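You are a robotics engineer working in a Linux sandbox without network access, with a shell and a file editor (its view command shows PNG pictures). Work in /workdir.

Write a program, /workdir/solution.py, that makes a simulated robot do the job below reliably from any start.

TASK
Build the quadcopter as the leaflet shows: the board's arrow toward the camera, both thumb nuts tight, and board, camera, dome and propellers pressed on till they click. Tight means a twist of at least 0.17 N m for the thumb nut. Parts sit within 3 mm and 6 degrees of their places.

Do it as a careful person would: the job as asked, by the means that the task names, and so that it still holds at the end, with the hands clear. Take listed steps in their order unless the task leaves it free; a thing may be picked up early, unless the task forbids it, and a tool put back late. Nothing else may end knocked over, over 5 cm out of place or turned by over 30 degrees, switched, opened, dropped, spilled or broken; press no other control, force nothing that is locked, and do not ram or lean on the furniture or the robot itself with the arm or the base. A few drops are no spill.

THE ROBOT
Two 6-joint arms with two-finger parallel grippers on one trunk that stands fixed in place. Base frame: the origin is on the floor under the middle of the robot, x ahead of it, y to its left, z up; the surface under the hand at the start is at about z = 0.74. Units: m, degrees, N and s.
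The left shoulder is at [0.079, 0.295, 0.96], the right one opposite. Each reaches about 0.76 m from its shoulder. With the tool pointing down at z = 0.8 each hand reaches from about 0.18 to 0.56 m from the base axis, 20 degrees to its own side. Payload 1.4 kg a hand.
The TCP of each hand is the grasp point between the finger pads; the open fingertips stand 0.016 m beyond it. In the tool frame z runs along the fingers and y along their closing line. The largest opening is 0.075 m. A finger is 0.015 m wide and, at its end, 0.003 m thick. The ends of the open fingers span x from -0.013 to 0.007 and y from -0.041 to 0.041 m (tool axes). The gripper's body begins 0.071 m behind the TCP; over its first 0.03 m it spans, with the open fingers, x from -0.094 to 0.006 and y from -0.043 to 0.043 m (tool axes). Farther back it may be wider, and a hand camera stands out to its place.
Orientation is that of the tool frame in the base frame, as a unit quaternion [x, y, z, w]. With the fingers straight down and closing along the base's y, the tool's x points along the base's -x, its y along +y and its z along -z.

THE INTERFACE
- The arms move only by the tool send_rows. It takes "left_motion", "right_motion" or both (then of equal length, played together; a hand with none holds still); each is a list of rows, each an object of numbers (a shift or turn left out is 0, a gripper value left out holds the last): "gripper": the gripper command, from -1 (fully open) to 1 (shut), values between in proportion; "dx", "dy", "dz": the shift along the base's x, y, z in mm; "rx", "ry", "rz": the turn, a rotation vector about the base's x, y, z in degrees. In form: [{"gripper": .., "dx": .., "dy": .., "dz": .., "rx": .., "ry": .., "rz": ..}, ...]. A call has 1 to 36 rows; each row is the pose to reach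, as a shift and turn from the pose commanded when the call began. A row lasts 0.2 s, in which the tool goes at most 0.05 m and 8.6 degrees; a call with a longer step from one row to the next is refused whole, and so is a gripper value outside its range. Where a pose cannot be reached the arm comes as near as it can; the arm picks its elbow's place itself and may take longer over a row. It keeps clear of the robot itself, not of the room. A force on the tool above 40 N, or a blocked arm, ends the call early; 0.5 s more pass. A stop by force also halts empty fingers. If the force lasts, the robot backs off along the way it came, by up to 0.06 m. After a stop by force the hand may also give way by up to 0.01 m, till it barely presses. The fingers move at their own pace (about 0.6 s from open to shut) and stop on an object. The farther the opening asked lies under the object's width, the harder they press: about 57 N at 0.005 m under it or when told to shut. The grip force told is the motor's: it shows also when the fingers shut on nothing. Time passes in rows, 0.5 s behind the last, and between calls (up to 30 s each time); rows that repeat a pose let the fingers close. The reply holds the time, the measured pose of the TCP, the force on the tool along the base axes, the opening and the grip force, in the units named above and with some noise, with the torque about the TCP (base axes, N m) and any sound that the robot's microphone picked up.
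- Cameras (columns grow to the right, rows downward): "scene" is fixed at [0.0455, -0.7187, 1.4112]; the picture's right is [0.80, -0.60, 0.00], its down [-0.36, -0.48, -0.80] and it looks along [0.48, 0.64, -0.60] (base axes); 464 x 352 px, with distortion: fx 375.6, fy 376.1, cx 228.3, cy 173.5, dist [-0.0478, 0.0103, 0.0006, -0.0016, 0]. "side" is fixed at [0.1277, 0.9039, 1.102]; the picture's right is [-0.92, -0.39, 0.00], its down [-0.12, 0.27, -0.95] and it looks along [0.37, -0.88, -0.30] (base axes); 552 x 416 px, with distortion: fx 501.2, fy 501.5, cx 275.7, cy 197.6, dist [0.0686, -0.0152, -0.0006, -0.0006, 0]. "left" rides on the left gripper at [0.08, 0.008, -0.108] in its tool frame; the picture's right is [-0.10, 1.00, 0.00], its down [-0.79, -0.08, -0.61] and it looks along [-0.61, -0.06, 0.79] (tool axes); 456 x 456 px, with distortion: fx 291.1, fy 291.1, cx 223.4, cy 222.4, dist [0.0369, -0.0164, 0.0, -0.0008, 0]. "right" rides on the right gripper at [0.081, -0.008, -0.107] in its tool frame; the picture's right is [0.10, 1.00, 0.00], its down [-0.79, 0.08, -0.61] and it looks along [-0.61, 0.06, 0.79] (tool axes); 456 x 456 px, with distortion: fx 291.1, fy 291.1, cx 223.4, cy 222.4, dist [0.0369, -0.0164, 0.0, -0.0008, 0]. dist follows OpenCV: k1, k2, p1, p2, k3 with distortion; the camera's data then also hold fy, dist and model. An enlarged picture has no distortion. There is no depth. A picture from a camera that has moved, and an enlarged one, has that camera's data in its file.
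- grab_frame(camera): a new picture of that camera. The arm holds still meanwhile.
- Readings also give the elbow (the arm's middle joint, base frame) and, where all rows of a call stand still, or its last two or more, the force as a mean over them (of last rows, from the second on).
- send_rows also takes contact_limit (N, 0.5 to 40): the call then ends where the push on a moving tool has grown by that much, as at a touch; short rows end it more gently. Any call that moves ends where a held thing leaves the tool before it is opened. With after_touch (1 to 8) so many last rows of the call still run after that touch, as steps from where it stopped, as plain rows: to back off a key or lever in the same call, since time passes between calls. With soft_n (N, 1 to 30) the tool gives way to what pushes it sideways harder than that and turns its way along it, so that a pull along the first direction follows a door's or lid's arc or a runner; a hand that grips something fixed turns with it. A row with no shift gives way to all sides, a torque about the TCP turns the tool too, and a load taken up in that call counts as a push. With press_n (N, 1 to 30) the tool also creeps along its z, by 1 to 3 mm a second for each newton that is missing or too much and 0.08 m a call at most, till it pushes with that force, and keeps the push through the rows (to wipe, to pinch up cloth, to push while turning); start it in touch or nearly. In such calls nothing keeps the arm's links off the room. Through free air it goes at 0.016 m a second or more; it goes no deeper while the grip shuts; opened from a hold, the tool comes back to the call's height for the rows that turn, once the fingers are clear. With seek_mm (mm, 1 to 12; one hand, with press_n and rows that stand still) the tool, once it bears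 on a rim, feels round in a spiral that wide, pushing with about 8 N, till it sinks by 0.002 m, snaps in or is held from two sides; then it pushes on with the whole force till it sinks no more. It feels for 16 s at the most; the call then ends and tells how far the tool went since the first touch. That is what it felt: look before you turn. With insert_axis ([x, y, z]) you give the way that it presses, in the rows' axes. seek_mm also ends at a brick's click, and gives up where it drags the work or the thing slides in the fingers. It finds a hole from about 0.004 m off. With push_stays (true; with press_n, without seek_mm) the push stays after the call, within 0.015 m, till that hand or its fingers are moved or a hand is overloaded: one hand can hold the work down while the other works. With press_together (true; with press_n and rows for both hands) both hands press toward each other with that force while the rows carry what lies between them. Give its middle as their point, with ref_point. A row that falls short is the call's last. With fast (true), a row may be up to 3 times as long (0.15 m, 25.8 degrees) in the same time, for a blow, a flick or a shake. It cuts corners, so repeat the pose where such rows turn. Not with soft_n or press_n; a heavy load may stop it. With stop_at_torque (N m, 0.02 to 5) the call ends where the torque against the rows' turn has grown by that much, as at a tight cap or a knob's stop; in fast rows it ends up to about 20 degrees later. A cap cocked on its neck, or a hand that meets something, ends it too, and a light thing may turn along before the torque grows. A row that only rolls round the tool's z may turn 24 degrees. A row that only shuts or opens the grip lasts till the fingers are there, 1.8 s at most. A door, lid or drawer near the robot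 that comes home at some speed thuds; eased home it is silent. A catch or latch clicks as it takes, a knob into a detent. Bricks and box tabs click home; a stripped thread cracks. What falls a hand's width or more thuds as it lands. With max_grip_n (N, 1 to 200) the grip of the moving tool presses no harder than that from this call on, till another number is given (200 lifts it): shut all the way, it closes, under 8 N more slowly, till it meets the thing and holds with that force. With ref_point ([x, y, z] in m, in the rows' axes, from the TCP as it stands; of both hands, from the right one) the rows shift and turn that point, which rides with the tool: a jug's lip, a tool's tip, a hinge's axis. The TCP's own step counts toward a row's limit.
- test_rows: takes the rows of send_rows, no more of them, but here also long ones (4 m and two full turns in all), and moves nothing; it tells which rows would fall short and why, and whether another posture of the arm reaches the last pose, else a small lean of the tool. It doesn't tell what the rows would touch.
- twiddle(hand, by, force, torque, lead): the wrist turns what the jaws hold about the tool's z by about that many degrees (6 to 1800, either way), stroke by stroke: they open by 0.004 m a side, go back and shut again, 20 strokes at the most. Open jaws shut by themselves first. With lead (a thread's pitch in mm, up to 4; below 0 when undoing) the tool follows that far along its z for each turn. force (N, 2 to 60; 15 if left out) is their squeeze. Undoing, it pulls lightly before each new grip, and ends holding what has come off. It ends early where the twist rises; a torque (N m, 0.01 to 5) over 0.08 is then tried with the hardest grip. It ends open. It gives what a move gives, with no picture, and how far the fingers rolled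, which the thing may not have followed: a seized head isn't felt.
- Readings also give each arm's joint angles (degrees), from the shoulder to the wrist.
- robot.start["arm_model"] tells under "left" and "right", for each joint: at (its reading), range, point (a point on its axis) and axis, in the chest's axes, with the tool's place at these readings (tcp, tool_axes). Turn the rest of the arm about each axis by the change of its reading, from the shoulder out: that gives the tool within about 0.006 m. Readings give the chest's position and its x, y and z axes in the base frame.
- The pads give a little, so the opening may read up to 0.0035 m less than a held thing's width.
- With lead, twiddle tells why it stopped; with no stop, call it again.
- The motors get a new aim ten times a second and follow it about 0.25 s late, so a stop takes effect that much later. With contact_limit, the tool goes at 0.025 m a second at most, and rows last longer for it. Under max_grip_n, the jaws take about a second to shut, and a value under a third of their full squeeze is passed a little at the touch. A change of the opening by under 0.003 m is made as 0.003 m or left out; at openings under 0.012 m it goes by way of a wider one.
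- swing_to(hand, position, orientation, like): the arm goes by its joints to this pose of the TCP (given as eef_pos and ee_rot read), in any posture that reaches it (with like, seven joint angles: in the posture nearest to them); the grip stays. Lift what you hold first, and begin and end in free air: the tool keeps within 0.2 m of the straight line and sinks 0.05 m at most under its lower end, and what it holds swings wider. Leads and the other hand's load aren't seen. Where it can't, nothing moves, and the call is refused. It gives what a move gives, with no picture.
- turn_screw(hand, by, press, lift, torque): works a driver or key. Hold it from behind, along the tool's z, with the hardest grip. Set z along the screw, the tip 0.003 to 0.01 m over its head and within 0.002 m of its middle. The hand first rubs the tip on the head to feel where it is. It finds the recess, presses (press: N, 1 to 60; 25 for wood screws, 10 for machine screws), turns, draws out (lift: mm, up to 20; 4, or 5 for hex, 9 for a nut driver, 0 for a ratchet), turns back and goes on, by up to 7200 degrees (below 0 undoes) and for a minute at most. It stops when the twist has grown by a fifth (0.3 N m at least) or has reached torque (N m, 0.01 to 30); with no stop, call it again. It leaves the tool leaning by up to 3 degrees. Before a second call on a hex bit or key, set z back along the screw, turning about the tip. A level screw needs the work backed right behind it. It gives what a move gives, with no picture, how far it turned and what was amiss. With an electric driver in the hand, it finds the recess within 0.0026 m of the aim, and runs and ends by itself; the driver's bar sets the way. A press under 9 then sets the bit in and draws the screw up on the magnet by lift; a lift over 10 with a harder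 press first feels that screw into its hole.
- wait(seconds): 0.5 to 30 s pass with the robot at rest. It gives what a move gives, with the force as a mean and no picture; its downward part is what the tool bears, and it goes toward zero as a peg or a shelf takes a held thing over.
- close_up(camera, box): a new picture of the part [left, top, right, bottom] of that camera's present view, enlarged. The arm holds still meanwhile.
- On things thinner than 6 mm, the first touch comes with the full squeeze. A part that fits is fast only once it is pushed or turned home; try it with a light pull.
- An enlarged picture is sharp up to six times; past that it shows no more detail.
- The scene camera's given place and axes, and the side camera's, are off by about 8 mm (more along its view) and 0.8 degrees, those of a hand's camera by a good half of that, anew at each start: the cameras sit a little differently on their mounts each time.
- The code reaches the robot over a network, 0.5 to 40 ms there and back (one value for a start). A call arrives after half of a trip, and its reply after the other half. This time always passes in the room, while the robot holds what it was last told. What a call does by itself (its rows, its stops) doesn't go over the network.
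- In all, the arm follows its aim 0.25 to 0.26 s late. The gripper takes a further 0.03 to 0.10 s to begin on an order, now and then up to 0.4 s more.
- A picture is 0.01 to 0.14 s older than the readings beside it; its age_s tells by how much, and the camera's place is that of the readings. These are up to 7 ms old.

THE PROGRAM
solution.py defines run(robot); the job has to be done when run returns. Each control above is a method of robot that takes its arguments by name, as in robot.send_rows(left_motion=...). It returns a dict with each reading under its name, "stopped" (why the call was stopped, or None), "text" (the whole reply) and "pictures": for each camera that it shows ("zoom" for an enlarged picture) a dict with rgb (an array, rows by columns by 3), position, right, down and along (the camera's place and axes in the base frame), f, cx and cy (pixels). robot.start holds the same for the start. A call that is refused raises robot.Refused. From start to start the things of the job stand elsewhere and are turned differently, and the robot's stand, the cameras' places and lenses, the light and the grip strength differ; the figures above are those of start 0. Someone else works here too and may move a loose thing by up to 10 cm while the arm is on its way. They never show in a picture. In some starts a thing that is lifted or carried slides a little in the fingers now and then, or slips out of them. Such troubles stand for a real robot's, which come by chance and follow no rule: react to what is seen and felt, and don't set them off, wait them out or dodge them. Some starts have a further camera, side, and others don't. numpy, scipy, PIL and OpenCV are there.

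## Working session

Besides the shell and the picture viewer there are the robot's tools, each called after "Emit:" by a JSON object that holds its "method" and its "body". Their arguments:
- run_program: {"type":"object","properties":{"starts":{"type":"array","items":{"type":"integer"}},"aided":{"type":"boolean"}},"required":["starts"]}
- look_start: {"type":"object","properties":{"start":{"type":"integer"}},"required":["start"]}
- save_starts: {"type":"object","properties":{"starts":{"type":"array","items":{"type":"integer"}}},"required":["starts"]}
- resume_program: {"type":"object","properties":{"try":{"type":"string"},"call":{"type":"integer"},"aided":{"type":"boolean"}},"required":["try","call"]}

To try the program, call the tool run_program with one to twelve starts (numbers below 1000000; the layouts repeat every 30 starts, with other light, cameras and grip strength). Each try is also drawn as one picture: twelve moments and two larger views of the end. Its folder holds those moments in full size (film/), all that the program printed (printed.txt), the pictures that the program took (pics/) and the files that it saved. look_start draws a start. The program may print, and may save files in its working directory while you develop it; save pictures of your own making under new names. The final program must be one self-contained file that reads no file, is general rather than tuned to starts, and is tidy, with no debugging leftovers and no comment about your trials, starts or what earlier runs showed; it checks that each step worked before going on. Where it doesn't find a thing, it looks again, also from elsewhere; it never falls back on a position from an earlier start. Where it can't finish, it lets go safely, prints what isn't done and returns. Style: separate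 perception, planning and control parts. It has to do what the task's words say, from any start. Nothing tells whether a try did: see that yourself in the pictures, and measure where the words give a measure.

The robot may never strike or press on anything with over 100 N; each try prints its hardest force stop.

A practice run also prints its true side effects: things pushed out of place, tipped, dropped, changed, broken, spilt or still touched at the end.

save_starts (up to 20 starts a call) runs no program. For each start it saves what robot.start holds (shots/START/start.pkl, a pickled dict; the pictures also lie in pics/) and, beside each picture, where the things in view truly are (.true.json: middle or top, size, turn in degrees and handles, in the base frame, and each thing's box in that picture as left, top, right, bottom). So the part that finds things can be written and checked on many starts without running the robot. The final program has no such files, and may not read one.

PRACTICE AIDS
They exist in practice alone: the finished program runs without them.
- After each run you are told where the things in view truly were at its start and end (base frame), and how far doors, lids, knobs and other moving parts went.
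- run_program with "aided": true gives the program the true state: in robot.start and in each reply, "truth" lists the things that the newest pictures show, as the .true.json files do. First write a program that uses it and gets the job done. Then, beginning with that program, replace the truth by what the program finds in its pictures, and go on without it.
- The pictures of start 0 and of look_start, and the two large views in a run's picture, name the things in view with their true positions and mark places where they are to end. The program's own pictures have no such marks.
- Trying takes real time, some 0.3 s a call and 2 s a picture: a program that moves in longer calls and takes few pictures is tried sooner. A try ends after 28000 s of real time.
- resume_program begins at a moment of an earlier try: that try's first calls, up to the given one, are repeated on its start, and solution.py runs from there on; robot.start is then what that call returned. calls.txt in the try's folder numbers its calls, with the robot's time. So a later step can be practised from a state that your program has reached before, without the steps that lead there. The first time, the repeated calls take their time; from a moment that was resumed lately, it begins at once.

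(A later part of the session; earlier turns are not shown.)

```bash
cd /workdir && cat src/h_plan.py
```

```text
# ======================================================================================
# Planning: grips, room for the gripper, and places on the table
# ======================================================================================

# How high over its seat a part first meets its fit, and how high it rests until it is fastened (mm).
FITS = {'camera': (4.5, 1.5), 'board': (4.5, 1.3), 'arm': (11, 0), 'plate': (18.3, 0.5), 'nut': (14.3, 6),
        'guard': (19.5, 0), 'prop': (8, 1.5), 'battery': (13, 0), 'dome': (7, 1.5)}
CLICKING = ('camera', 'board', 'prop', 'dome')


class Seat:
    """A place that the leaflet shows for a part: a pose on the hub, or on the part in another seat."""

    def __init__(self, base, kind, colour, x=0.0, y=0.0, z=0.0, yaw=0.0):
        self.base, self.kind, self.colour = base, kind, colour
        self.local = place(yaw=yaw) @ place(x * MM, y * MM, z * MM)
        self.entry, self.rest = np.array(FITS[kind]) * MM
        self.part, self.done = None, False

    def __str__(self):
        return f'{self.colour} {self.kind}'

    @property
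    def parent(self):
        return self.base.part if isinstance(self.base, Seat) else self.base

    @property
    def T(self):
        return self.parent.T @ self.local

    def poses(self):
        """All poses of a part that fill this seat."""
        return [self.T @ place(yaw=yaw) for yaw in range(0, 360, PERIODS.get(self.kind, 360) or 30)]

    def is_filled(self, off):
        """Whether a part that lies off this seat by a twist is in it, fastened or not."""
        turned = abs(off[5]) if PERIODS.get(self.kind, 360) and self.kind != 'prop' else 0
        return (length(off[:2]) < 2.5 * MM and off[2] < 2 * MM + (0 if self.done else self.rest)
                and max(length(off[3:5]), turned) < 5 * DEG)


def leaflet(hub):
    """The seats, step by step. The hub's camera is toward its -y, and the board's arrow toward the board's -y."""
    arms = {yaw: Seat(hub, 'arm', colour, REACH, yaw=yaw) for yaw, colour in ARM_COLOURS.items()}
    plate = Seat(hub, 'plate', 'black', 0, 0, BEAM)
    return [[Seat(hub, 'camera', 'red', 0, SOCKET_AT, DECK)], [Seat(hub, 'board', 'green', 0, 0, DECK)],
            list(arms.values()),
            [plate],
            [Seat(hub, 'nut', 'purple', side * STUD, 0, PLATE) for side in (-1, 1)],
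            [Seat(arm, 'guard', 'yellow', 0, 0, BEAM) for arm in arms.values()],
            [Seat(arm, 'prop', PROP_COLOURS[yaw], 0, 0, MOTOR) for yaw, arm in arms.items()],
            [Seat(plate, 'battery', 'teal', 0, 0, PLATE - BEAM)], [Seat(hub, 'dome', 'white', 0, MAST_AT, MAST)]]


ANY = tuple(range(0, 360, 15))
TILTS = (-10, 0, 8, 16, 24, 32, 40, 48)
# Where a part may be pinched: the middle and the fingertips' height (mm), the width (mm), the headings, and a cost.
HOLDS = {
    'hub': [((0, MAST_AT, 30), 11.8, ANY, 0)],
    'camera': [((0, 0, 8), 22, (90, 270), 0)],
    'board': [((0, 0, 6.2), 36, (0, 90, 180, 270), 0)],
    'arm': [((-52, 0, 13), 16, (0, 180), 0), ((0, 0, 26.5), 27.9, ANY, 0.5)],
    'plate': [((0, 0, 7), 44.2, (90, 270), 0)],
    'nut': [((0, 0, 9), 24.6, ANY, 0)],
    'guard': [((0, 0, 2.5), 39.2, ANY, 0), ((0, 0, 6.5), 39.2, ANY, 1.5)],
    'prop': [((0, 0, 3), 15, ANY, 0), ((0, 0, 9.8), 15, ANY, 3)],
    'battery': [((0, 0, 15), 36.7, (90, 270), 0)],
    'dome': [((0, 0, 2.5), 34.1, ANY, 0)],
}
PINCH = np.array([1, 0, 10]) * MM
FINGERTIP = np.array([(6.8, 0, 15), (5.1, 0, 16), (-3.3, 0, 16), (-5.4, 0, 15)]) * MM
WIDE = 0.075
# The room left beside each finger when taking a part, and when letting it go.
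TAKE_GAP, LEAVE_GAP = 6 * MM, 4 * MM
NUT_OPENING = 0.036


def gripper_points():
    """Points along the edges of the shut gripper and of its camera, and how each moves with the opening."""
    camera, rails = box(74, 103, -20, 20, -137, -105, 'black'), box(-94, 7, -62, 62, -71, -58, 'black')
    model = Model([Solid(solid.rings, solid.colour) for solid in gripper_solids(0) + [camera, rails]])
    points, slides = [], []
    for a, b in model.edges[:, :2]:
        solid = np.searchsorted(model.first_corner, a, side='right') - 1
        hull, ends = model.hulls(model.corners)[solid], model.corners[[a, b]]
        finger, count = abs(hull[:, 1].mean()) > 0.5 * MM and np.ptp(hull[:, 1]) < 30 * MM, length(ends[1] - ends[0])
        points.append(np.linspace(*ends, int(count / (4 * MM if ends[0, 2] > -30 * MM else 10 * MM)) + 2))
        slides.append(np.full(len(points[-1]), np.sign(hull[:, 1].mean()) / 2 if finger else 0.0))
    points, slides = np.vstack(points), np.concatenate(slides)
    keep = np.unique(np.c_[np.rint(points / (2 * MM)), slides], axis=0, return_index=True)[1]
    return points[keep], np.outer(slides[keep], (0, 1, 0))


GRIPPER_POINTS, GRIPPER_SLIDES = gripper_points()


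def gripper_cloud(tools, openings):
    """The gripper's points at each of many tool poses."""
    points = GRIPPER_POINTS + GRIPPER_SLIDES * np.reshape(openings, (-1, 1, 1))
    return points @ tools[:, :3, :3].transpose(0, 2, 1) + tools[:, None, :3, 3]


class Relief:
    """The heights of some bodies on a grid: what is met by anything that comes straight down."""

    def __init__(self, bodies, corner, size, cell, floor):
        self.corner, self.cell = np.array(corner[:2]), cell
        self.heights = np.full([int(s / cell) for s in size], floor, np.float32)
        hulls = [hull for model, T in bodies for hull in model.hulls(apply(T, model.corners))]
        for hull in sorted(hulls, key=lambda h: h[:, 2].max()):
            cells = np.rint((hull[:, :2] - self.corner)[:, ::-1] / cell * 16).astype(np.int32)
            cv2.fillConvexPoly(self.heights, cv2.convexHull(cells), float(hull[:, 2].max()), shift=4)

    @classmethod
    def of_table(cls, bodies):
        return cls(bodies, GRID[0, 0], np.array(GRID.shape[:2]) * CELL + 1e-6, CELL / 2, TABLE - 3 * MM)

    def grown(self, by):
        wider = copy.copy(self)
        wider.heights = cv2.dilate(self.heights, disc(round(by / self.cell)))
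        return wider

    def under(self, points):
        cells = np.rint((points[..., :2] - self.corner) / self.cell).astype(int)
        return self.heights[tuple(np.clip(cells[..., k], 0, self.heights.shape[k] - 1) for k in (0, 1))]

    def clearance(self, clouds):
        return (clouds[..., 2] - self.under(clouds)).min(axis=-1)


class Grips:
    """All ways to hold one kind of part: tool poses in its frame, with their widths, tilts and costs."""

    def __init__(self, part):
        rows = []
        for (point, width, headings, cost), tilt in itertools.product(HOLDS[part.kind], TILTS):
            for heading in headings:
                R = aimed((0, 0, 0), heading, tilt)[:3, :3]
                offset = np.r_[(R @ PINCH)[:2], (FINGERTIP @ R[2]).min()]
                rows.append((pose(R, np.array(point) * MM - offset), width * MM, tilt, cost + abs(tilt) / 12 + (tilt < 0)))
        tools, widths, tilts, costs = (np.array(column) for column in zip(*rows))
        own = Relief([(part.model, np.eye(4))], (-0.12, -0.12), (0.24, 0.24), 0.5 * MM, -1.0).grown(1.5 * MM)
        fits = np.all([own.clearance(gripper_cloud(tools, widths + 2 * gap)) > 1 * MM for gap in (3 * MM, TAKE_GAP)], axis=0)
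        self.tools, self.widths, self.tilts, self.costs = tools[fits], widths[fits], tilts[fits], costs[fits]

    def only(self, tool, width):
        """The one grip with which a part is held."""
        single = copy.copy(self)
        single.tools, single.widths, single.costs = tool[None], np.array([width]), np.zeros(1)
        single.tilts = np.array([180 - tilt_of(tool)])
        return single


class Room:
    """Rates tool poses by the arm's reach and by how near the gripper comes to things."""

    def __init__(self, bodies, unknown, least):
        self.relief, self.least = Relief.of_table(bodies), least
        self.margins = [self.relief.grown(by * MM) for by in (2, 6, 10)]
        self.unknown = unknown

    def costs(self, hand, tools, openings):
        """The cost of coming straight down to each pose; infinite where that can't be done."""
        tools, openings = tools.reshape(-1, 4, 4), np.broadcast_to(openings, tools.shape[:-2]).ravel()
        margin = np.minimum(hand.gauge.margin(tools), hand.gauge.margin(raised(tools, 0.07)))
        costs, within = np.full(len(tools), np.inf), np.nonzero(margin > 0)[0]
        clouds = gripper_cloud(tools[within], openings[within])
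        tight = [relief.clearance(clouds) < self.least for relief in self.margins]
        trunk = np.any((clouds[..., 0] < 0.15) & (np.abs(clouds[..., 1]) < 0.2), axis=1)
        unknown = np.mean(clouds[..., 2] < self.unknown.under(clouds), axis=1)
        roll = np.abs(hand.linkage.solve(tools[within])[:, 5])
        costs[within] = np.where(tight[0] | trunk, np.inf, 2.5 * tight[1] + tight[2] + 8 * np.sqrt(unknown)
                                 + 0.15 * np.maximum(12 - margin[within], 0) + (roll / 110) ** 2)
        return costs


class Move:
    """Which hand takes which part with which grip, and the pose that it brings it to."""

    def __init__(self, cost, hand, part, tool, width, goal):
        self.cost, self.hand, self.part, self.tool, self.width, self.goal = cost, hand, part, tool, width, goal
        self.seat = None


class Planner:
    def __init__(self, scene):
        self.scene, self.site = scene, None
        self.grips = {part.kind: Grips(part) for part in {p.kind: p for p in scene.parts}.values()}
        self.survey()

    def survey(self):
        """Notes where the table is known to be bare; anything else may be a thing that stands on it."""
        self.unknown = Relief([], GRID[0, 0], np.array(GRID.shape[:2]) * CELL + 1e-6, CELL, 0)
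        self.unknown.heights[~self.scene.bare_table()] = TABLE + 0.13

    def room(self, without, least=2 * MM):
        """The room among all parts but one. A grip that is already taken gets by with less clearance."""
        parts = [p for p in self.scene.parts if p.root.state == 'loose' and not (p is without or p.rides_on(without))]
        return Room([(p.model, p.T) for p in parts], self.unknown, -0.5 * MM if without.state == 'held' else least)

    def _takes(self, room, part):
        """The grips that a part may be held with, and what each costs with each hand."""
        grips = self.grips[part.kind]
        if part.state == 'held':
            return grips.only(inv(part.local), part.parent.opening), {part.parent: np.zeros(1)}
        return grips, {hand: grips.costs + room.costs(hand, part.T @ grips.tools, grips.widths + 2 * TAKE_GAP)
                       for hand in self.scene.hands}

    def direct(self, part, goals, steepest):
        """The best move of a part to any of some poses, with the tool tilted by no more than steepest; or None."""
        room, best = self.room(part), None
        grips, hands = self._takes(room, part)
        for hand, takes in hands.items():
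            usable = np.nonzero(np.isfinite(takes) & (np.abs(grips.tilts) <= steepest))[0]
            usable = usable[np.argsort(takes[usable])[:60]]
            for goal in goals if len(usable) else ():
                costs = takes[usable] + room.costs(hand, goal @ grips.tools[usable], grips.widths[usable] + 2 * LEAVE_GAP)
                k = usable[np.argmin(costs)]
                if costs.min() < (best.cost if best else np.inf):
                    best = Move(costs.min(), hand, part, grips.tools[k], grips.widths[k], goal)
        return best

    def has_room(self, move, T):
        """Whether the hand of a move can still come down on its part when that is at T."""
        gap = LEAVE_GAP if move.part.state == 'held' else TAKE_GAP
        cost = self.room(move.part, 0).costs(move.hand, (T @ move.tool)[None], move.width + 2 * gap - 2 * MM)
        return np.isfinite(cost[0]) and not (move.part.state == 'held' and self.blockers(move.part, T))

    def blockers(self, part, goal):
        """The loose parts that lie where a part is to go."""
        needed = Relief.of_table([(part.model, goal)]).grown(4 * MM)
        return [other for other in self.in_zone(needed) if other is not part]

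    def steadying(self, hand, spot):
        """The best grip of a mounted motor that leaves room for the other hand to turn above a spot; or None."""
        grips, moves = self.grips['arm'], []
        openings = grips.widths + 2 * TAKE_GAP
        for arm in self.scene.those('mounted', 'arm'):
            clouds = gripper_cloud(arm.T @ grips.tools, openings)
            apart = np.linalg.norm(clouds[..., :2] - spot[:2], axis=2) + np.maximum(TABLE + 0.1 - clouds[..., 2], 0)
            costs = grips.costs / 2 + self.room(arm).costs(hand, arm.T @ grips.tools, openings)
            costs += np.where(apart.min(axis=1) > 0.115, 150 * np.maximum(0.14 - apart.min(axis=1), 0), np.inf)
            k = np.argmin(costs)
            moves.append(Move(costs[k], hand, arm, grips.tools[k], grips.widths[k], arm.T))
        return min((move for move in moves if np.isfinite(move.cost)), key=lambda move: move.cost, default=None)

    def pushing(self, part):
        """The best way to set the shut fingertips on top of a part; or None."""
        top = (0, 0, part.model.corners[:, 2].max())
        tools = np.array([aimed(top, heading) @ place(-PINCH[0], 0, -16 * MM) for heading in ANY])
        room = self.room(part)
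        moves = [Move(cost, hand, part, tool, 0, part.T) for hand in self.scene.hands
                 for cost, tool in zip(room.costs(hand, part.T @ tools, 0), tools) if np.isfinite(cost)]
        return min(moves, key=lambda move: move.cost, default=None)

    def onward(self, hand, seats):
        """Where to go with a part that is still held after a setback: on to its place if it can, else aside."""
        part, hub, move = hand.held, self.scene.hub, None
        if hub.state != 'unseen' and not hand.refused:
            move = (self.direct(hub, [self.site], 26) if part is hub else
                    self._seating([(seat, part) for seat in seats if str(seat) == str(part) and not seat.part], 26))
        hand.refused = False
        return move or self.aside(part)

    def clear(self, parts):
        """A move that sets one of some parts aside, or None."""
        return next(filter(None, (self.aside(part) for part in parts)), None)

    def site_move(self):
        """The next move toward having the hub on its site."""
        hub = self.scene.hub
        return (self.clear(self.in_zone(self.zone(self.site, 95))) or self.direct(hub, [self.site], 24)
                or self.clear(self.in_zone(self.zone(self.site))) or self.aside(hub, [self.site], 24))

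    def next_move(self, seats):
        """The best move that fills one of the seats, or else one that prepares for it; None if there is neither."""
        hub, site = self.scene.hub, self.site if self.site is not None else self.choose_site()
        if not self.scene.those('mounted') and (length(hub.T[:2, 3] - site[:2, 3]) > 0.015
                                                or abs(wrap(yaw_of(inv(site) @ hub.T))) > 8):
            return self.site_move()
        self.site = hub.T
        pairs = [(seat, part) for seat in seats for part in self.scene.those('loose', seat.kind, seat.colour)]
        in_the_way = self.in_zone(self.zone(self.scene.hub.T))
        if seats[0].kind not in ('camera', 'board'):
            move = self.clear([part for part in in_the_way if part.kind != seats[0].kind])
            if move:
                return move
        for steepest in (16, 24):
            move = self._seating(pairs, steepest)
            if move:
                return move
            for part in in_the_way + [part for _, part in pairs]:
                goals = [T for seat, same in pairs if same is part for T in seat.poses()[:4]]
                move = self.aside(part, goals, steepest)
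                if move:
                    return move
        return None

    def _seating(self, pairs, steepest):
        """The best move of a part straight into a seat, among some pairs of a seat and a part; or None."""
        moves = []
        for seat, part in pairs:
            move = None if self.blockers(part, seat.T) else self.direct(part, seat.poses(), steepest)
            if move:
                move.seat = seat
                moves.append(move)
        return min(moves, key=lambda move: move.cost, default=None)

    def _footprint(self, part):
        return np.unique(np.rint(part.model.corners[:, :2] / (6 * MM)), axis=0) * 6 * MM

    def zone(self, site, radius=None):
        """A relief of the room that the quadcopter needs at a site; with a radius, of that for the hub alone."""
        solids = [prism(circle(0, 0, radius or 105), 0, 90, 'grey')]
        if radius is None:
            solids += [prism(circle(REACH, 0, 72), 0, 90, 'grey').turned(yaw) for yaw in ARM_COLOURS]
        return Relief.of_table([(Model(solids), site)])

    def in_zone(self, zone):
        return [part for part in self.scene.those('loose') if part.kind != 'hub'
                and zone.under(apply(part.T, part.model.corners)).max() > TABLE]

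    def choose_site(self):
        """A place for the hub, near the robot with its mast away from it, for which little must be cleared."""
        def cost(site):
            pods = apply(site, [(x * MM, y * MM, 0) for x, y in circle(0, 0, REACH + 30, 4, 45)])
            return (len(self.in_zone(self.zone(site))) + len(self.in_zone(self.zone(site, 95))) + 20 * abs(site[1, 3])
                    + 20 * site[0, 3] + 5 * np.sum(self.unknown.under(pods) > TABLE))

        self.site = min((place(x, y, TABLE, -90) for x in (0.355, 0.365, 0.375, 0.385, 0.4)
                         for y in (-0.04, -0.02, 0, 0.02, 0.04)), key=cost)
        return self.site

    def aside(self, part, goals=(), steepest=0):
        """The best move of a part to a free place off the site, from which it can then go on to one of the goals."""
        room, grips = self.room(part), self.grips[part.kind]
        taken = (room.relief.heights > TABLE) | (self.zone(self.site).heights > TABLE)
        taken |= cv2.resize(self.unknown.heights, taken.shape[::-1], interpolation=cv2.INTER_NEAREST) > TABLE
        space = copy.copy(room.relief)
        space.heights = cv2.distanceTransform((~taken).astype(np.uint8), cv2.DIST_L2, 3) * space.cell
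        spots = np.array([place(x, y, TABLE, yaw) for x in np.arange(0.23, 0.57, 0.02) for y in np.arange(-0.5, 0.5, 0.02)
                          if space.under(np.array([x, y])) > 0.02 for yaw in range(0, 360, 30 if part.period else 360)])
        if not len(spots):
            return None
        outline = np.vstack([self._footprint(part) * share for share in (0.5, 1)])
        gaps = space.under(outline @ spots[:, :2, :2].transpose(0, 2, 1) + spots[:, None, :2, 3]).min(axis=1)
        crowding = 60 * np.maximum(0.035 - gaps, 0) + 2 * np.linalg.norm(spots[:, :2, 3] - part.T[:2, 3], axis=1)
        onward = {hand: np.min([np.where(np.abs(grips.tilts) <= steepest, grips.costs, np.inf) + room.costs(
            hand, goal @ grips.tools, grips.widths + 2 * LEAVE_GAP) for goal in goals], axis=0) if len(goals)
            else grips.costs for hand in self.scene.hands}
        (held, takes), reached, best = self._takes(room, part), np.zeros(len(spots), bool), None
        for hand, costs in takes.items():
            for k in [k for k in np.argsort(costs)[:24] if np.isfinite(costs[k])]:
                reached |= hand.gauge.margin(spots @ held.tools[k]) > 5
        for index in [i for i in np.argsort(crowding) if gaps[i] > 0.008 and reached[i]][:400]:
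            cost, hand, k = self._cheapest(room, held, spots[index], takes, LEAVE_GAP)
            cost += crowding[index]
            if cost < (best.cost if best else np.inf):
                cost += self._cheapest(room, grips, spots[index], onward, TAKE_GAP)[0]
                if cost < (best.cost if best else np.inf):
                    best = Move(cost, hand, part, held.tools[k], held.widths[k], spots[index])
        return best

    @staticmethod
    def _cheapest(room, grips, T, other_costs, gap):
        """The cost, hand and grip that suit a part at T best, given what each costs elsewhere."""
        options = []
        for hand, before in other_costs.items():
            ks = np.argsort(np.where(hand.gauge.margin(T @ grips.tools) > 0, before, np.inf))[:8]
            total = before[ks] + room.costs(hand, T @ grips.tools[ks], grips.widths[ks] + 2 * gap)
            options.append((total.min(), hand, ks[np.argmin(total)]))
        return min(options, key=lambda option: option[0])
```

```bash
cd /workdir && cat src/g_scene.py src/f_belief.py
```

```text
# ======================================================================================
# Perception: finding and following the parts
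# ======================================================================================

HUES = ('red', 'orange', 'yellow', 'green', 'teal', 'blue', 'purple')
# What gives a part away: the pixels' class, their middle on the part and their radius (mm), and their least area (cm²).
TELLTALES = {'grey hub': ('dark', (0, 0, 10), 65, 45), 'black plate': ('dark', (0, 0, 8), 45, 25),
             'teal battery': ('teal', (0, 0, 25), 40, 7), 'red arm': ('red', (-20, 0, 18), 55, 6),
             'white arm': ('dark', (0, 0, 33), 16, 0.4), 'yellow guard': ('yellow', (16, 0, 10), 55, 3),
             'blue prop': ('blue', (0, 0, 7), 50, 2.5), 'orange prop': ('orange', (0, 0, 7), 50, 2.5),
             'green board': ('green', (0, 0, 10), 22, 2.5), 'red camera': ('red', (0, 0, 18), 15, 1.3),
             'purple nut': ('purple', (0, 0, 18), 14, 1), 'white dome': ('faint', (0, 0, 8), 26, 0.8)}
# The map of the table: its cells' size and their middles, with rows along x and columns along y.
CELL = 4 * MM
GRID = np.stack(np.meshgrid(np.arange(0.1, 0.86, CELL), np.arange(-0.76, 0.76, CELL), [TABLE], indexing='ij'),
                axis=-1)[:, :, 0].astype(np.float32)
# The share of a model's edges that must show in a picture, to find a part and to follow one.
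FOUND, FOLLOWED = 0.62, 0.5


def white_of(rgb):
    """The table top's colour, from a picture that is mostly of the table."""
    pixels = rgb[:300:3, ::3].reshape(-1, 3).astype(float)
    brightness = pixels.sum(axis=1)
    return np.median(pixels[brightness > np.percentile(brightness, 75)], axis=0)


def colour_masks(view):
    """Which pixels have each of the kit's hues, which are dark, which look like the table, and its faint edges."""
    features = view.smooth(0.8)
    chroma = np.linalg.norm(features[..., 1:], axis=2) / (features[..., 0] + 0.08)
    hues = unit((np.array([COLOURS[hue] for hue in HUES]) @ TO_FEATURE.T)[:, 1:])
    nearest = np.argmax(features[..., 1:] @ hues.T, axis=2)
    masks = {hue: (nearest == k) & (chroma > 0.55) for k, hue in enumerate(HUES)}
    masks['dark'] = (chroma <= 0.55) & (features[..., 0] < 0.5)
    masks['table'] = (chroma < 0.16) & (features[..., 0] > 0.55)
    steepness = np.hypot(*(cv2.Sobel(view.smooth(1.2)[..., 0], cv2.CV_32F, a, 1 - a) / 8 for a in (0, 1)))
    masks['faint'] = (steepness > 0.014) & (cv2.erode(masks['table'].astype(np.uint8), np.ones((3, 3))) > 0)
    return masks


def disc(radius):
    return cv2.getStructuringElement(cv2.MORPH_ELLIPSE, (2 * radius + 1,) * 2)


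def silhouette(view, bodies, grow=0):
    mask = np.zeros(view.size[::-1], np.uint8)
    for model, T in bodies:
        pixels = np.clip(view.pixels(apply(T, model.corners)), -5000, 5000).round().astype(np.int32)
        for hull in model.hulls(pixels):
            cv2.fillConvexPoly(mask, cv2.convexHull(hull), 1)
    return cv2.dilate(mask, disc(grow)) > 0


def frame_of(view, model, T):
    """The corners of the pixel box round a model."""
    pixels = view.pixels(apply(T, model.corners))
    return pixels.min(axis=0), pixels.max(axis=0)


def colour_match(view, model, T, others):
    """The share of a model's visible surface that has about the colour it should have, and the share in view."""
    low, high = frame_of(view, model, T)
    xs, ys = (np.linspace(a, b, 28) for a, b in zip(low, high))
    pixels = np.stack(np.meshgrid(xs, ys), axis=-1).reshape(-1, 2)
    own = np.isfinite(model.cast(T, view.rays(pixels))[0])
    pixels = pixels[own & view.holds(pixels)]
    _, body, expected, _ = cast_all([(model, T), *others], view.rays(pixels))
    if np.sum(body == 0) < 5:
        return 0.0, 0.0
    column, row = pixels[body == 0].round().astype(int).T
    found, expected = view.smooth(0.8)[row, column], expected[body == 0]
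    tints = [f[:, 1:] / (f[:, :1] + 0.15) for f in (found, expected)]
    alike = np.linalg.norm(tints[0] - tints[1], axis=1) < 0.25 + 0.5 * np.linalg.norm(tints[1], axis=1)
    ratio = (found[:, 0] + 0.1) / (expected[:, 0] + 0.1)
    return float(np.mean(alike & (ratio > 0.5) & (ratio < 1.9))), float(len(found) / own.sum())


def from_above(view, camera, masks, height):
    """Masks of a view laid on the map, as if all that they show were at one height over the table."""
    seen = apply(inv(camera), GRID + (0, 0, height))
    pixels = np.where((np.linalg.norm(seen, axis=2) < 0.62)[..., None], view.pixels(seen), -9).astype(np.float32)
    return cv2.remap(np.dstack(masks).astype(np.float32), pixels, None, cv2.INTER_LINEAR)


class Scene:
    """Keeps track of the kit's parts through the pictures of the hand cameras."""

    def __init__(self, hands):
        self.hands = hands
        self.parts = [Part(kind, colour) for kind, colour, count in KIT for _ in range(count)]
        self.hub, self.belief, self.glimpses = self.parts[0], Belief(hands, self.parts), []

    def those(self, state=None, kind=None, colour=None):
        return [part for part in self.parts if state in (None, part.state) and kind in (None, part.kind)
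                and colour in (None, part.colour)]

    def whole(self, part):
        """The model of a part with all that is mounted on it."""
        return part.model.joined([(p.model, inv(part.T) @ p.T) for p in self.parts if p.rides_on(part)])

    def calibrate(self, hand):
        """Finds the table's colour in a hand's camera, and where that camera truly sits, from the fingers in it."""
        picture = hand.picture()
        hand.white = white_of(picture['rgb'])
        views = [View(picture, hand.white), View(hand.picture([88, 130, 368, 410]), hand.white)]
        fingers, told, carry = gripper_model(hand.opening), inv(hand.told_mount), adjoint(hand.told_mount)
        T = shift_into_place(views[0], fingers, told, [], 36)[0]
        fit = refine(views, fingers, T, carry @ spread(4, 0.3) @ carry.T, (), (12, 12, 6, 3), told)
        log('calibrate', hand.name, fit.score, twist_of(told @ inv(fit.T)) / U, hand.white)
        if fit.score > FOUND:
            hand.mount = inv(fit.T)
        return fit.score > FOUND

    def _around(self, hand, view, without=(), riders=False):
        """The gripper and the parts that may show in a view, as models with their poses in the camera."""
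        bodies, to_camera = [(gripper_model(hand.opening), inv(hand.mount))], inv(hand.T @ hand.mount)
        bodies += [(gripper_model(other.opening), to_camera @ other.T) for other in self.hands
                   if other is not hand and length(other.T[:3, 3] - hand.T[:3, 3]) < 0.3]
        for part in self.parts:
            left_out = any(part is other or (riders and part.rides_on(other)) for other in without)
            if part.state != 'unseen' and not left_out and not (part.rides_on(self.hub) and self.hub.state == 'unseen'):
                T = to_camera @ part.T
                low, high = frame_of(view, part.model, T)
                if T[2, 3] > 0.02 and np.all(high > 0) and np.all(low < view.size):
                    bodies.append((part.model, T))
        return bodies

    def _view(self, hand):
        hand.view = View(hand.picture(), hand.white)
        self.belief.note_move(hand)
        return hand.view

    def _zoom(self, hand, model, T, least=0.1):
        """An enlarged view, at least that many metres wide, of a model that is at T in a hand's camera."""
        low, high = (np.clip(corner, 0, hand.view.size) for corner in frame_of(hand.view, model, T))
        side = int(np.clip(max(*(high - low) + 24, least * hand.view.f / T[2, 3]), 76, hand.view.size.min()))
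        left, top = np.clip((low + high - side) / 2, 0, hand.view.size - side).astype(int).tolist()
        view = View(hand.picture([left, top, left + side, top + side]), hand.white)
        self.belief.note_move(hand)
        return view

    def look(self, hand):
        """Takes a picture, follows the loose parts in it, and searches it for those that are missing."""
        view = self._view(hand)
        eye = (hand.T @ hand.mount)[:3, 3]
        for part in sorted(self.those('loose'), key=lambda p: length(p.T[:3, 3] - eye)):
            self._follow(hand, view, part)
        masks = colour_masks(view)
        for kind, colour, _ in KIT:
            for part in self.those('unseen', kind, colour):
                if not any(self._try(hand, view, part, spot) for spot in self._seeds(hand, view, part, masks)):
                    break
        if self.hub.parent is None and not self.those('mounted'):
            vote = np.where(masks['table'], 1, -1) * ~silhouette(view, self._around(hand, view), 5)
            self.glimpses.append((hand, hand.angles, vote.astype(np.int8)))
        show(self, hand, view, 'look')

    def inspect(self, hand, part):
        """Looks closely at a loose or mounted part; true if it is about where it was thought to be."""
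        view = self._zoom(hand, self.whole(part), self.belief.expect(hand, part)[0])
        found = self._follow(hand, view, part)
        show(self, hand, view, 'inspect')
        return found

    def _follow(self, hand, view, part):
        """Fits a part near its expected place; one that is clearly not there counts as unseen again."""
        model, (T, covariance) = self.whole(part), self.belief.expect(hand, part)
        low, high = frame_of(view, model, T)
        if T[2, 3] < 0.02 or length(T[:3, 3]) > 0.6 or np.any(high < 0) or np.any(low > view.size):
            return False
        others, scale = self._around(hand, view, [part], riders=True), view.f / T[2, 3]
        share = colour_match(view, model, T, others)[1]
        if share < 0.2 and len(Outline(view, model, T, others)) < 100:
            return False
        reach = 3 * math.sqrt(np.linalg.eigvalsh(covariance[:3, :3])[-1]) * scale
        start = shift_into_place(view, model, T, others, reach)[0] if reach > 7 else T
        fit = refine([view], model, start, 2 * covariance, others, (8, 5, 3), T)
        log('follow', hand.name, part, share, reach, fit.score, fit.count, self.belief.surprise(hand, part, fit), twist_of(inv(T) @ fit.T) / U)
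        if fit.count < 10:
            return False
        if fit.score < FOUND or self.belief.surprise(hand, part, fit) > 25:
            yaws = (-14, -7, 0, 7, 14) if part.period else (0,)
            start = max((shift_into_place(view, model, T @ place(yaw=yaw), others, reach + 12 * MM * scale)
                         for yaw in yaws), key=lambda trial: trial[1])[0]
            moved = refine([view], model, start, covariance + spread((10, 10, 0.3), (0.3, 0.3, 10)), others, (10, 6, 3), T)
            log('moved?', moved.score, twist_of(inv(T) @ moved.T) / U)
            if (share > 0.4 or moved.count > 150) and moved.score > max(FOUND, fit.score + (0.05 if fit.score < FOUND else -0.03)):
                self.belief.doubt(part, 10, 10)
                fit = moved
        if fit.score > FOLLOWED and self.belief.surprise(hand, part, fit) < 40:
            self.belief.update(hand, part, fit)
            return True
        if part.state == 'loose' and share > 0.6 and length(T[:3, 3]) < 0.45:
            log('LOST', part)
            part.state = 'unseen'
        return False

    def _seeds(self, hand, view, part, masks):
        """Places on the table where pixels that no known thing explains suggest a part, the likeliest first."""
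        name, point, radius, least = TELLTALES[str(part)]
        unexplained = ~silhouette(view, self._around(hand, view), 5 if name == 'faint' else 3)
        layers = from_above(view, hand.T @ hand.mount, [masks[name] & unexplained, masks['table'] & unexplained,
                                                        unexplained], point[2] * MM)
        sigma = 0.6 * radius * MM / CELL
        area = cv2.GaussianBlur(layers[..., 0], (0, 0), sigma) * 2 * math.pi * (100 * sigma * CELL) ** 2
        round_about = cv2.blur(layers, (int(2 * (radius + 25) * MM / CELL),) * 2)
        peaks = ((area == cv2.dilate(area, np.ones((int(sigma) * 2 + 1,) * 2))) & (area > least)
                 & (round_about[..., 1] > 0.25 * round_about[..., 2]))
        return GRID[peaks][np.argsort(-area[peaks])] + (0, 0, point[2] * MM)

    def _try(self, hand, view, part, spot):
        """Tests whether a missing part stands at a spot, at any yaw, and confirms that in an enlarged picture."""
        others, camera, model = self._around(hand, view), hand.T @ hand.mount, self.whole(part)
        _, point, radius, _ = TELLTALES[str(part)]
        reach = (0.35 * radius + 9) * MM * view.f / apply(inv(camera), spot)[2]
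        starts = (inv(camera) @ place(*spot, yaw) @ pose(None, -np.array(point) * MM)
                  for yaw in np.arange(0, part.period or 1, 15))
        trials = sorted((shift_into_place(view, model, T, others[:1], reach) for T in starts), key=lambda t: -t[1])
        if trials[0][1] < 0.28:
            return False
        last, fits = part.local, []
        for T, _ in trials[:3]:
            part.local = place(*(camera @ T)[:2, 3], TABLE, yaw_of(camera @ T))
            self.belief.forget(part, 15, 10)
            prior, covariance = self.belief.expect(hand, part)
            fits.append((refine([view], model, T, covariance, others, (10, 6, 3), prior), part.local, prior, covariance))
        fit, part.local, prior, covariance = max(fits, key=lambda entry: entry[0].score)
        colour, share = colour_match(view, model, fit.T, others)
        log('try', hand.name, part, (camera @ fit.T)[:3, 3] * 100, yaw_of(camera @ fit.T), trials[0][1], fit.score, fit.count, colour, share)
        if fit.score > 0.56 and colour > 0.4 and share > (0.8 if part.colour == 'white' else 0.55):
            zoom = self._zoom(hand, model, fit.T)
            fit = refine([zoom], model, fit.T, covariance, others, (12, 8, 5, 3), prior)
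            log('confirm', part, fit.score, fit.count, colour_match(zoom, model, fit.T, others), self.belief.surprise(hand, part, fit))
            show(self, hand, zoom, 'confirm', [(model, fit.T)])
            if fit.score > (0.55 if part.kind == 'dome' else FOUND) and self.belief.surprise(hand, part, fit) < 25:
                part.state, part.sought = 'loose', False
                self.belief.update(hand, part, fit)
                return True
        part.local = last
        return False

    def inspect_held(self, hand):
        """Fits the held part in the fingers; true if it is there."""
        part = hand.held
        model, T, taken = self.whole(part), inv(hand.mount) @ part.local, inv(hand.mount) @ hand.taken
        view = hand.zoom = self._zoom(hand, model, T, 0.12)
        others = self._around(hand, view, [part], riders=True)
        fit = refine([view], model, T, spread((1, 1, 0.3), (1, 1, 3)), others, (12, 8, 5, 3), taken)
        free = refine([view], model, fit.T, spread(4, 6), others, (12, 8, 5, 3))
        if free.score < FOUND:
            start = shift_into_place(view, model, T, others, 10 * MM * view.f / T[2, 3])[0]
            free = max(free, refine([view], model, start, spread(6, 10), others, (24, 16, 10, 5, 3), T),
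                       key=lambda f: f.score)
        log('held', part, fit.score, fit.count, twist_of(inv(taken) @ fit.T) / U, 'free', free.score, twist_of(inv(taken) @ free.T) / U)
        if free.score > max(FOLLOWED, fit.score + 0.06):
            fit, hand.taken = free, hand.mount @ free.T
        if fit.score > FOLLOWED:
            part.local = hand.mount @ fit.T
        show(self, hand, view, 'held')
        return fit.score > FOLLOWED

    def inspect_target(self, hand, part):
        """Follows what the held part is to go on, in the same picture or else in one of its own."""
        found = self._follow(hand, hand.zoom, part)
        show(self, hand, hand.zoom, 'held')
        if not found:
            self.look(hand)
            found = part.root.state != 'unseen' and self.inspect(hand, part.root)
        return found

    def misfit(self, hand, part, seat):
        """How a mounted part lies off its seat, as a twist; None if it can't be made out."""
        T = self.belief.expect(hand, part)[0]
        view = self._zoom(hand, part.model, T, 0.12)
        self._follow(hand, view, self.hub)
        T = self.belief.expect(hand, part)[0]
        fit = refine([view], part.model, T, spread((0.7, 0.7, 3), (3, 3, 5)), self._around(hand, view, [part]), (16, 10, 5, 3))
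        off = twist_of(inv(self.belief.expect(hand, part.parent)[0] @ seat) @ fit.T)
        log('misfit', part, fit.score, fit.count, off / U)
        show(self, hand, view, 'seat')
        return off if fit.score > FOLLOWED else None

    def bare_table(self):
        """The cells of the map that mostly showed as table top, or on which a part lies."""
        votes = sum(from_above(hand.view, hand.gauge.truly(angles)[0] @ hand.mount, [vote], 0)
                    for hand, angles, vote in self.glimpses)
        bare = (votes > 0.3).astype(np.uint8)
        for part in self.those('loose'):
            cells = np.rint((apply(part.T, part.model.corners) - GRID[0, 0])[:, 1::-1] / CELL).astype(np.int32)
            cv2.fillConvexPoly(bare, cv2.convexHull(cells), 1)
        bare = cv2.morphologyEx(cv2.morphologyEx(bare, cv2.MORPH_CLOSE, disc(4)), cv2.MORPH_OPEN, disc(6))
        _, labels, stats, _ = cv2.connectedComponentsWithStats(bare)
        return labels == 1 + np.argmax(stats[1:, cv2.CC_STAT_AREA])
# ======================================================================================
# Perception: what is believed about the parts and the arms
# ======================================================================================

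SOLIDS = {'hub': hub_solids, 'camera': camera_solids, 'board': board_solids, 'arm': arm_solids, 'plate': plate_solids,
          'nut': nut_solids, 'guard': guard_solids, 'prop': prop_solids, 'battery': battery_solids, 'dome': dome_solids}
KIT = [('hub', 'grey', 1), ('plate', 'black', 1), ('battery', 'teal', 1), ('arm', 'red', 2), ('arm', 'white', 2),
       ('guard', 'yellow', 4), ('prop', 'blue', 2), ('prop', 'orange', 2), ('board', 'green', 1), ('camera', 'red', 1),
       ('nut', 'purple', 2), ('dome', 'white', 1)]
# The turn after which a part looks the same again; 0 for round ones.
PERIODS = {'plate': 180, 'battery': 180, 'prop': 180, 'nut': 0, 'dome': 0}


class Part:
    """A piece of the kit. It is 'unseen', 'loose' on the table, 'held' by a hand, or 'mounted' on another part."""

    def __init__(self, kind, colour):
        self.kind, self.colour, self.period = kind, colour, PERIODS.get(kind, 360)
        self.model = Model(SOLIDS[kind](colour))
        self.state, self.parent, self.local, self.sought = 'unseen', None, None, False

    def __str__(self):
        return f'{self.colour} {self.kind}'

    @property
    def T(self):
        return self.local if self.parent is None else self.parent.T @ self.local

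    @property
    def root(self):
        return self.parent.root if isinstance(self.parent, Part) else self

    def rides_on(self, other):
        return self.parent is other or (isinstance(self.parent, Part) and self.parent.rides_on(other))


class Belief:
    """A Kalman filter over both arms' errors and over each part's shift and turn on what carries it."""

    def __init__(self, hands, parts):
        sizes = [len(Gauge.DOUBT)] * len(hands) + [3] * len(parts)
        ends = np.cumsum(sizes)
        self.span = {thing: np.arange(end - size, end) for thing, size, end in zip([*hands, *parts], sizes, ends)}
        self.P = np.diag(np.r_[np.tile(Gauge.DOUBT, len(hands)), np.zeros(3 * len(parts))] ** 2)
        self.last = {hand: hand.angles for hand in hands}

    def forget(self, part, shift_mm, turn_deg):
        """Drops what is known of a part's place, but for the given doubt."""
        self.P[self.span[part], :] = self.P[:, self.span[part]] = 0
        self.doubt(part, shift_mm, turn_deg)

    def doubt(self, part, shift_mm, turn_deg):
        span = self.span[part]
        self.P[span, span] += np.array([shift_mm * MM, shift_mm * MM, turn_deg * DEG]) ** 2

    def note_move(self, hand):
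        """Lets the passing part of an arm's error fade as its joints move."""
        travel = length(hand.angles - self.last[hand])
        if travel > 0.05:
            kept, play = 0.85 * math.exp(-travel / 20), self.span[hand][Gauge.PLAY]
            hand.gauge.error[Gauge.PLAY] *= kept
            self.P[play, :] *= kept
            self.P[:, play] *= kept
            self.P[play, play] += (1 - kept ** 2) * Gauge.DOUBT[Gauge.PLAY] ** 2
            self.P[self.span[hand], self.span[hand]] += (0.01 * Gauge.DOUBT) ** 2 * min(1.0, travel / 30)
            self.last[hand] = hand.angles

    def _slopes(self, hand, part):
        """A part's pose in a hand's camera, and its twist there for each entry of the state."""
        tool, arm = hand.gauge.truly(hand.angles)
        T, slopes, link = part.T, np.zeros((6, len(self.P))), part
        slopes[:, self.span[hand]] = -adjoint(inv(T) @ tool) @ arm
        while link is not None:
            slopes[:, self.span[link]] = adjoint(inv(T) @ link.T @ pose(link.local[:3, :3].T))[:, [0, 1, 5]]
            link = link.parent
        return inv(tool @ hand.mount) @ T, slopes

    def expect(self, hand, part):
        """Where a hand's camera should see a part, and the covariance of that."""
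        T, slopes = self._slopes(hand, part)
        return T, slopes @ self.P @ slopes.T + spread(0.3, 0.3)

    def _weigh(self, hand, part, fit):
        T, slopes = self._slopes(hand, part)
        covariance = np.linalg.inv(fit.information + np.linalg.inv(spread(100, 60)))
        miss = twist_of(inv(T) @ fit.T) + covariance @ fit.pull
        noise = 4 * covariance + spread(0.25, (0.4, 0.4, 0.3 if part.period else 180))
        return miss, slopes, slopes @ self.P @ slopes.T + noise

    def surprise(self, hand, part, fit):
        """The squared Mahalanobis distance of a fit from what was expected."""
        miss, _, total = self._weigh(hand, part, fit)
        return float(miss @ np.linalg.solve(total, miss))

    def update(self, hand, part, fit):
        miss, slopes, total = self._weigh(hand, part, fit)
        total = total * max(1.0, miss @ np.linalg.solve(total, miss) / 12)
        gain = np.linalg.solve(total, slopes @ self.P).T
        step, shrink = gain @ miss, gain @ slopes @ self.P
        self.P -= (shrink + shrink.T) / 2
        for thing, span in self.span.items():
            if not isinstance(thing, Part):
                thing.gauge.error += step[span]
            elif thing.state in ('loose', 'mounted'):
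                dx, dy, yaw = step[span]
                thing.local = pose(turn([0, 0, yaw]) @ thing.local[:3, :3], thing.local[:3, 3] + (dx, dy, 0))
```

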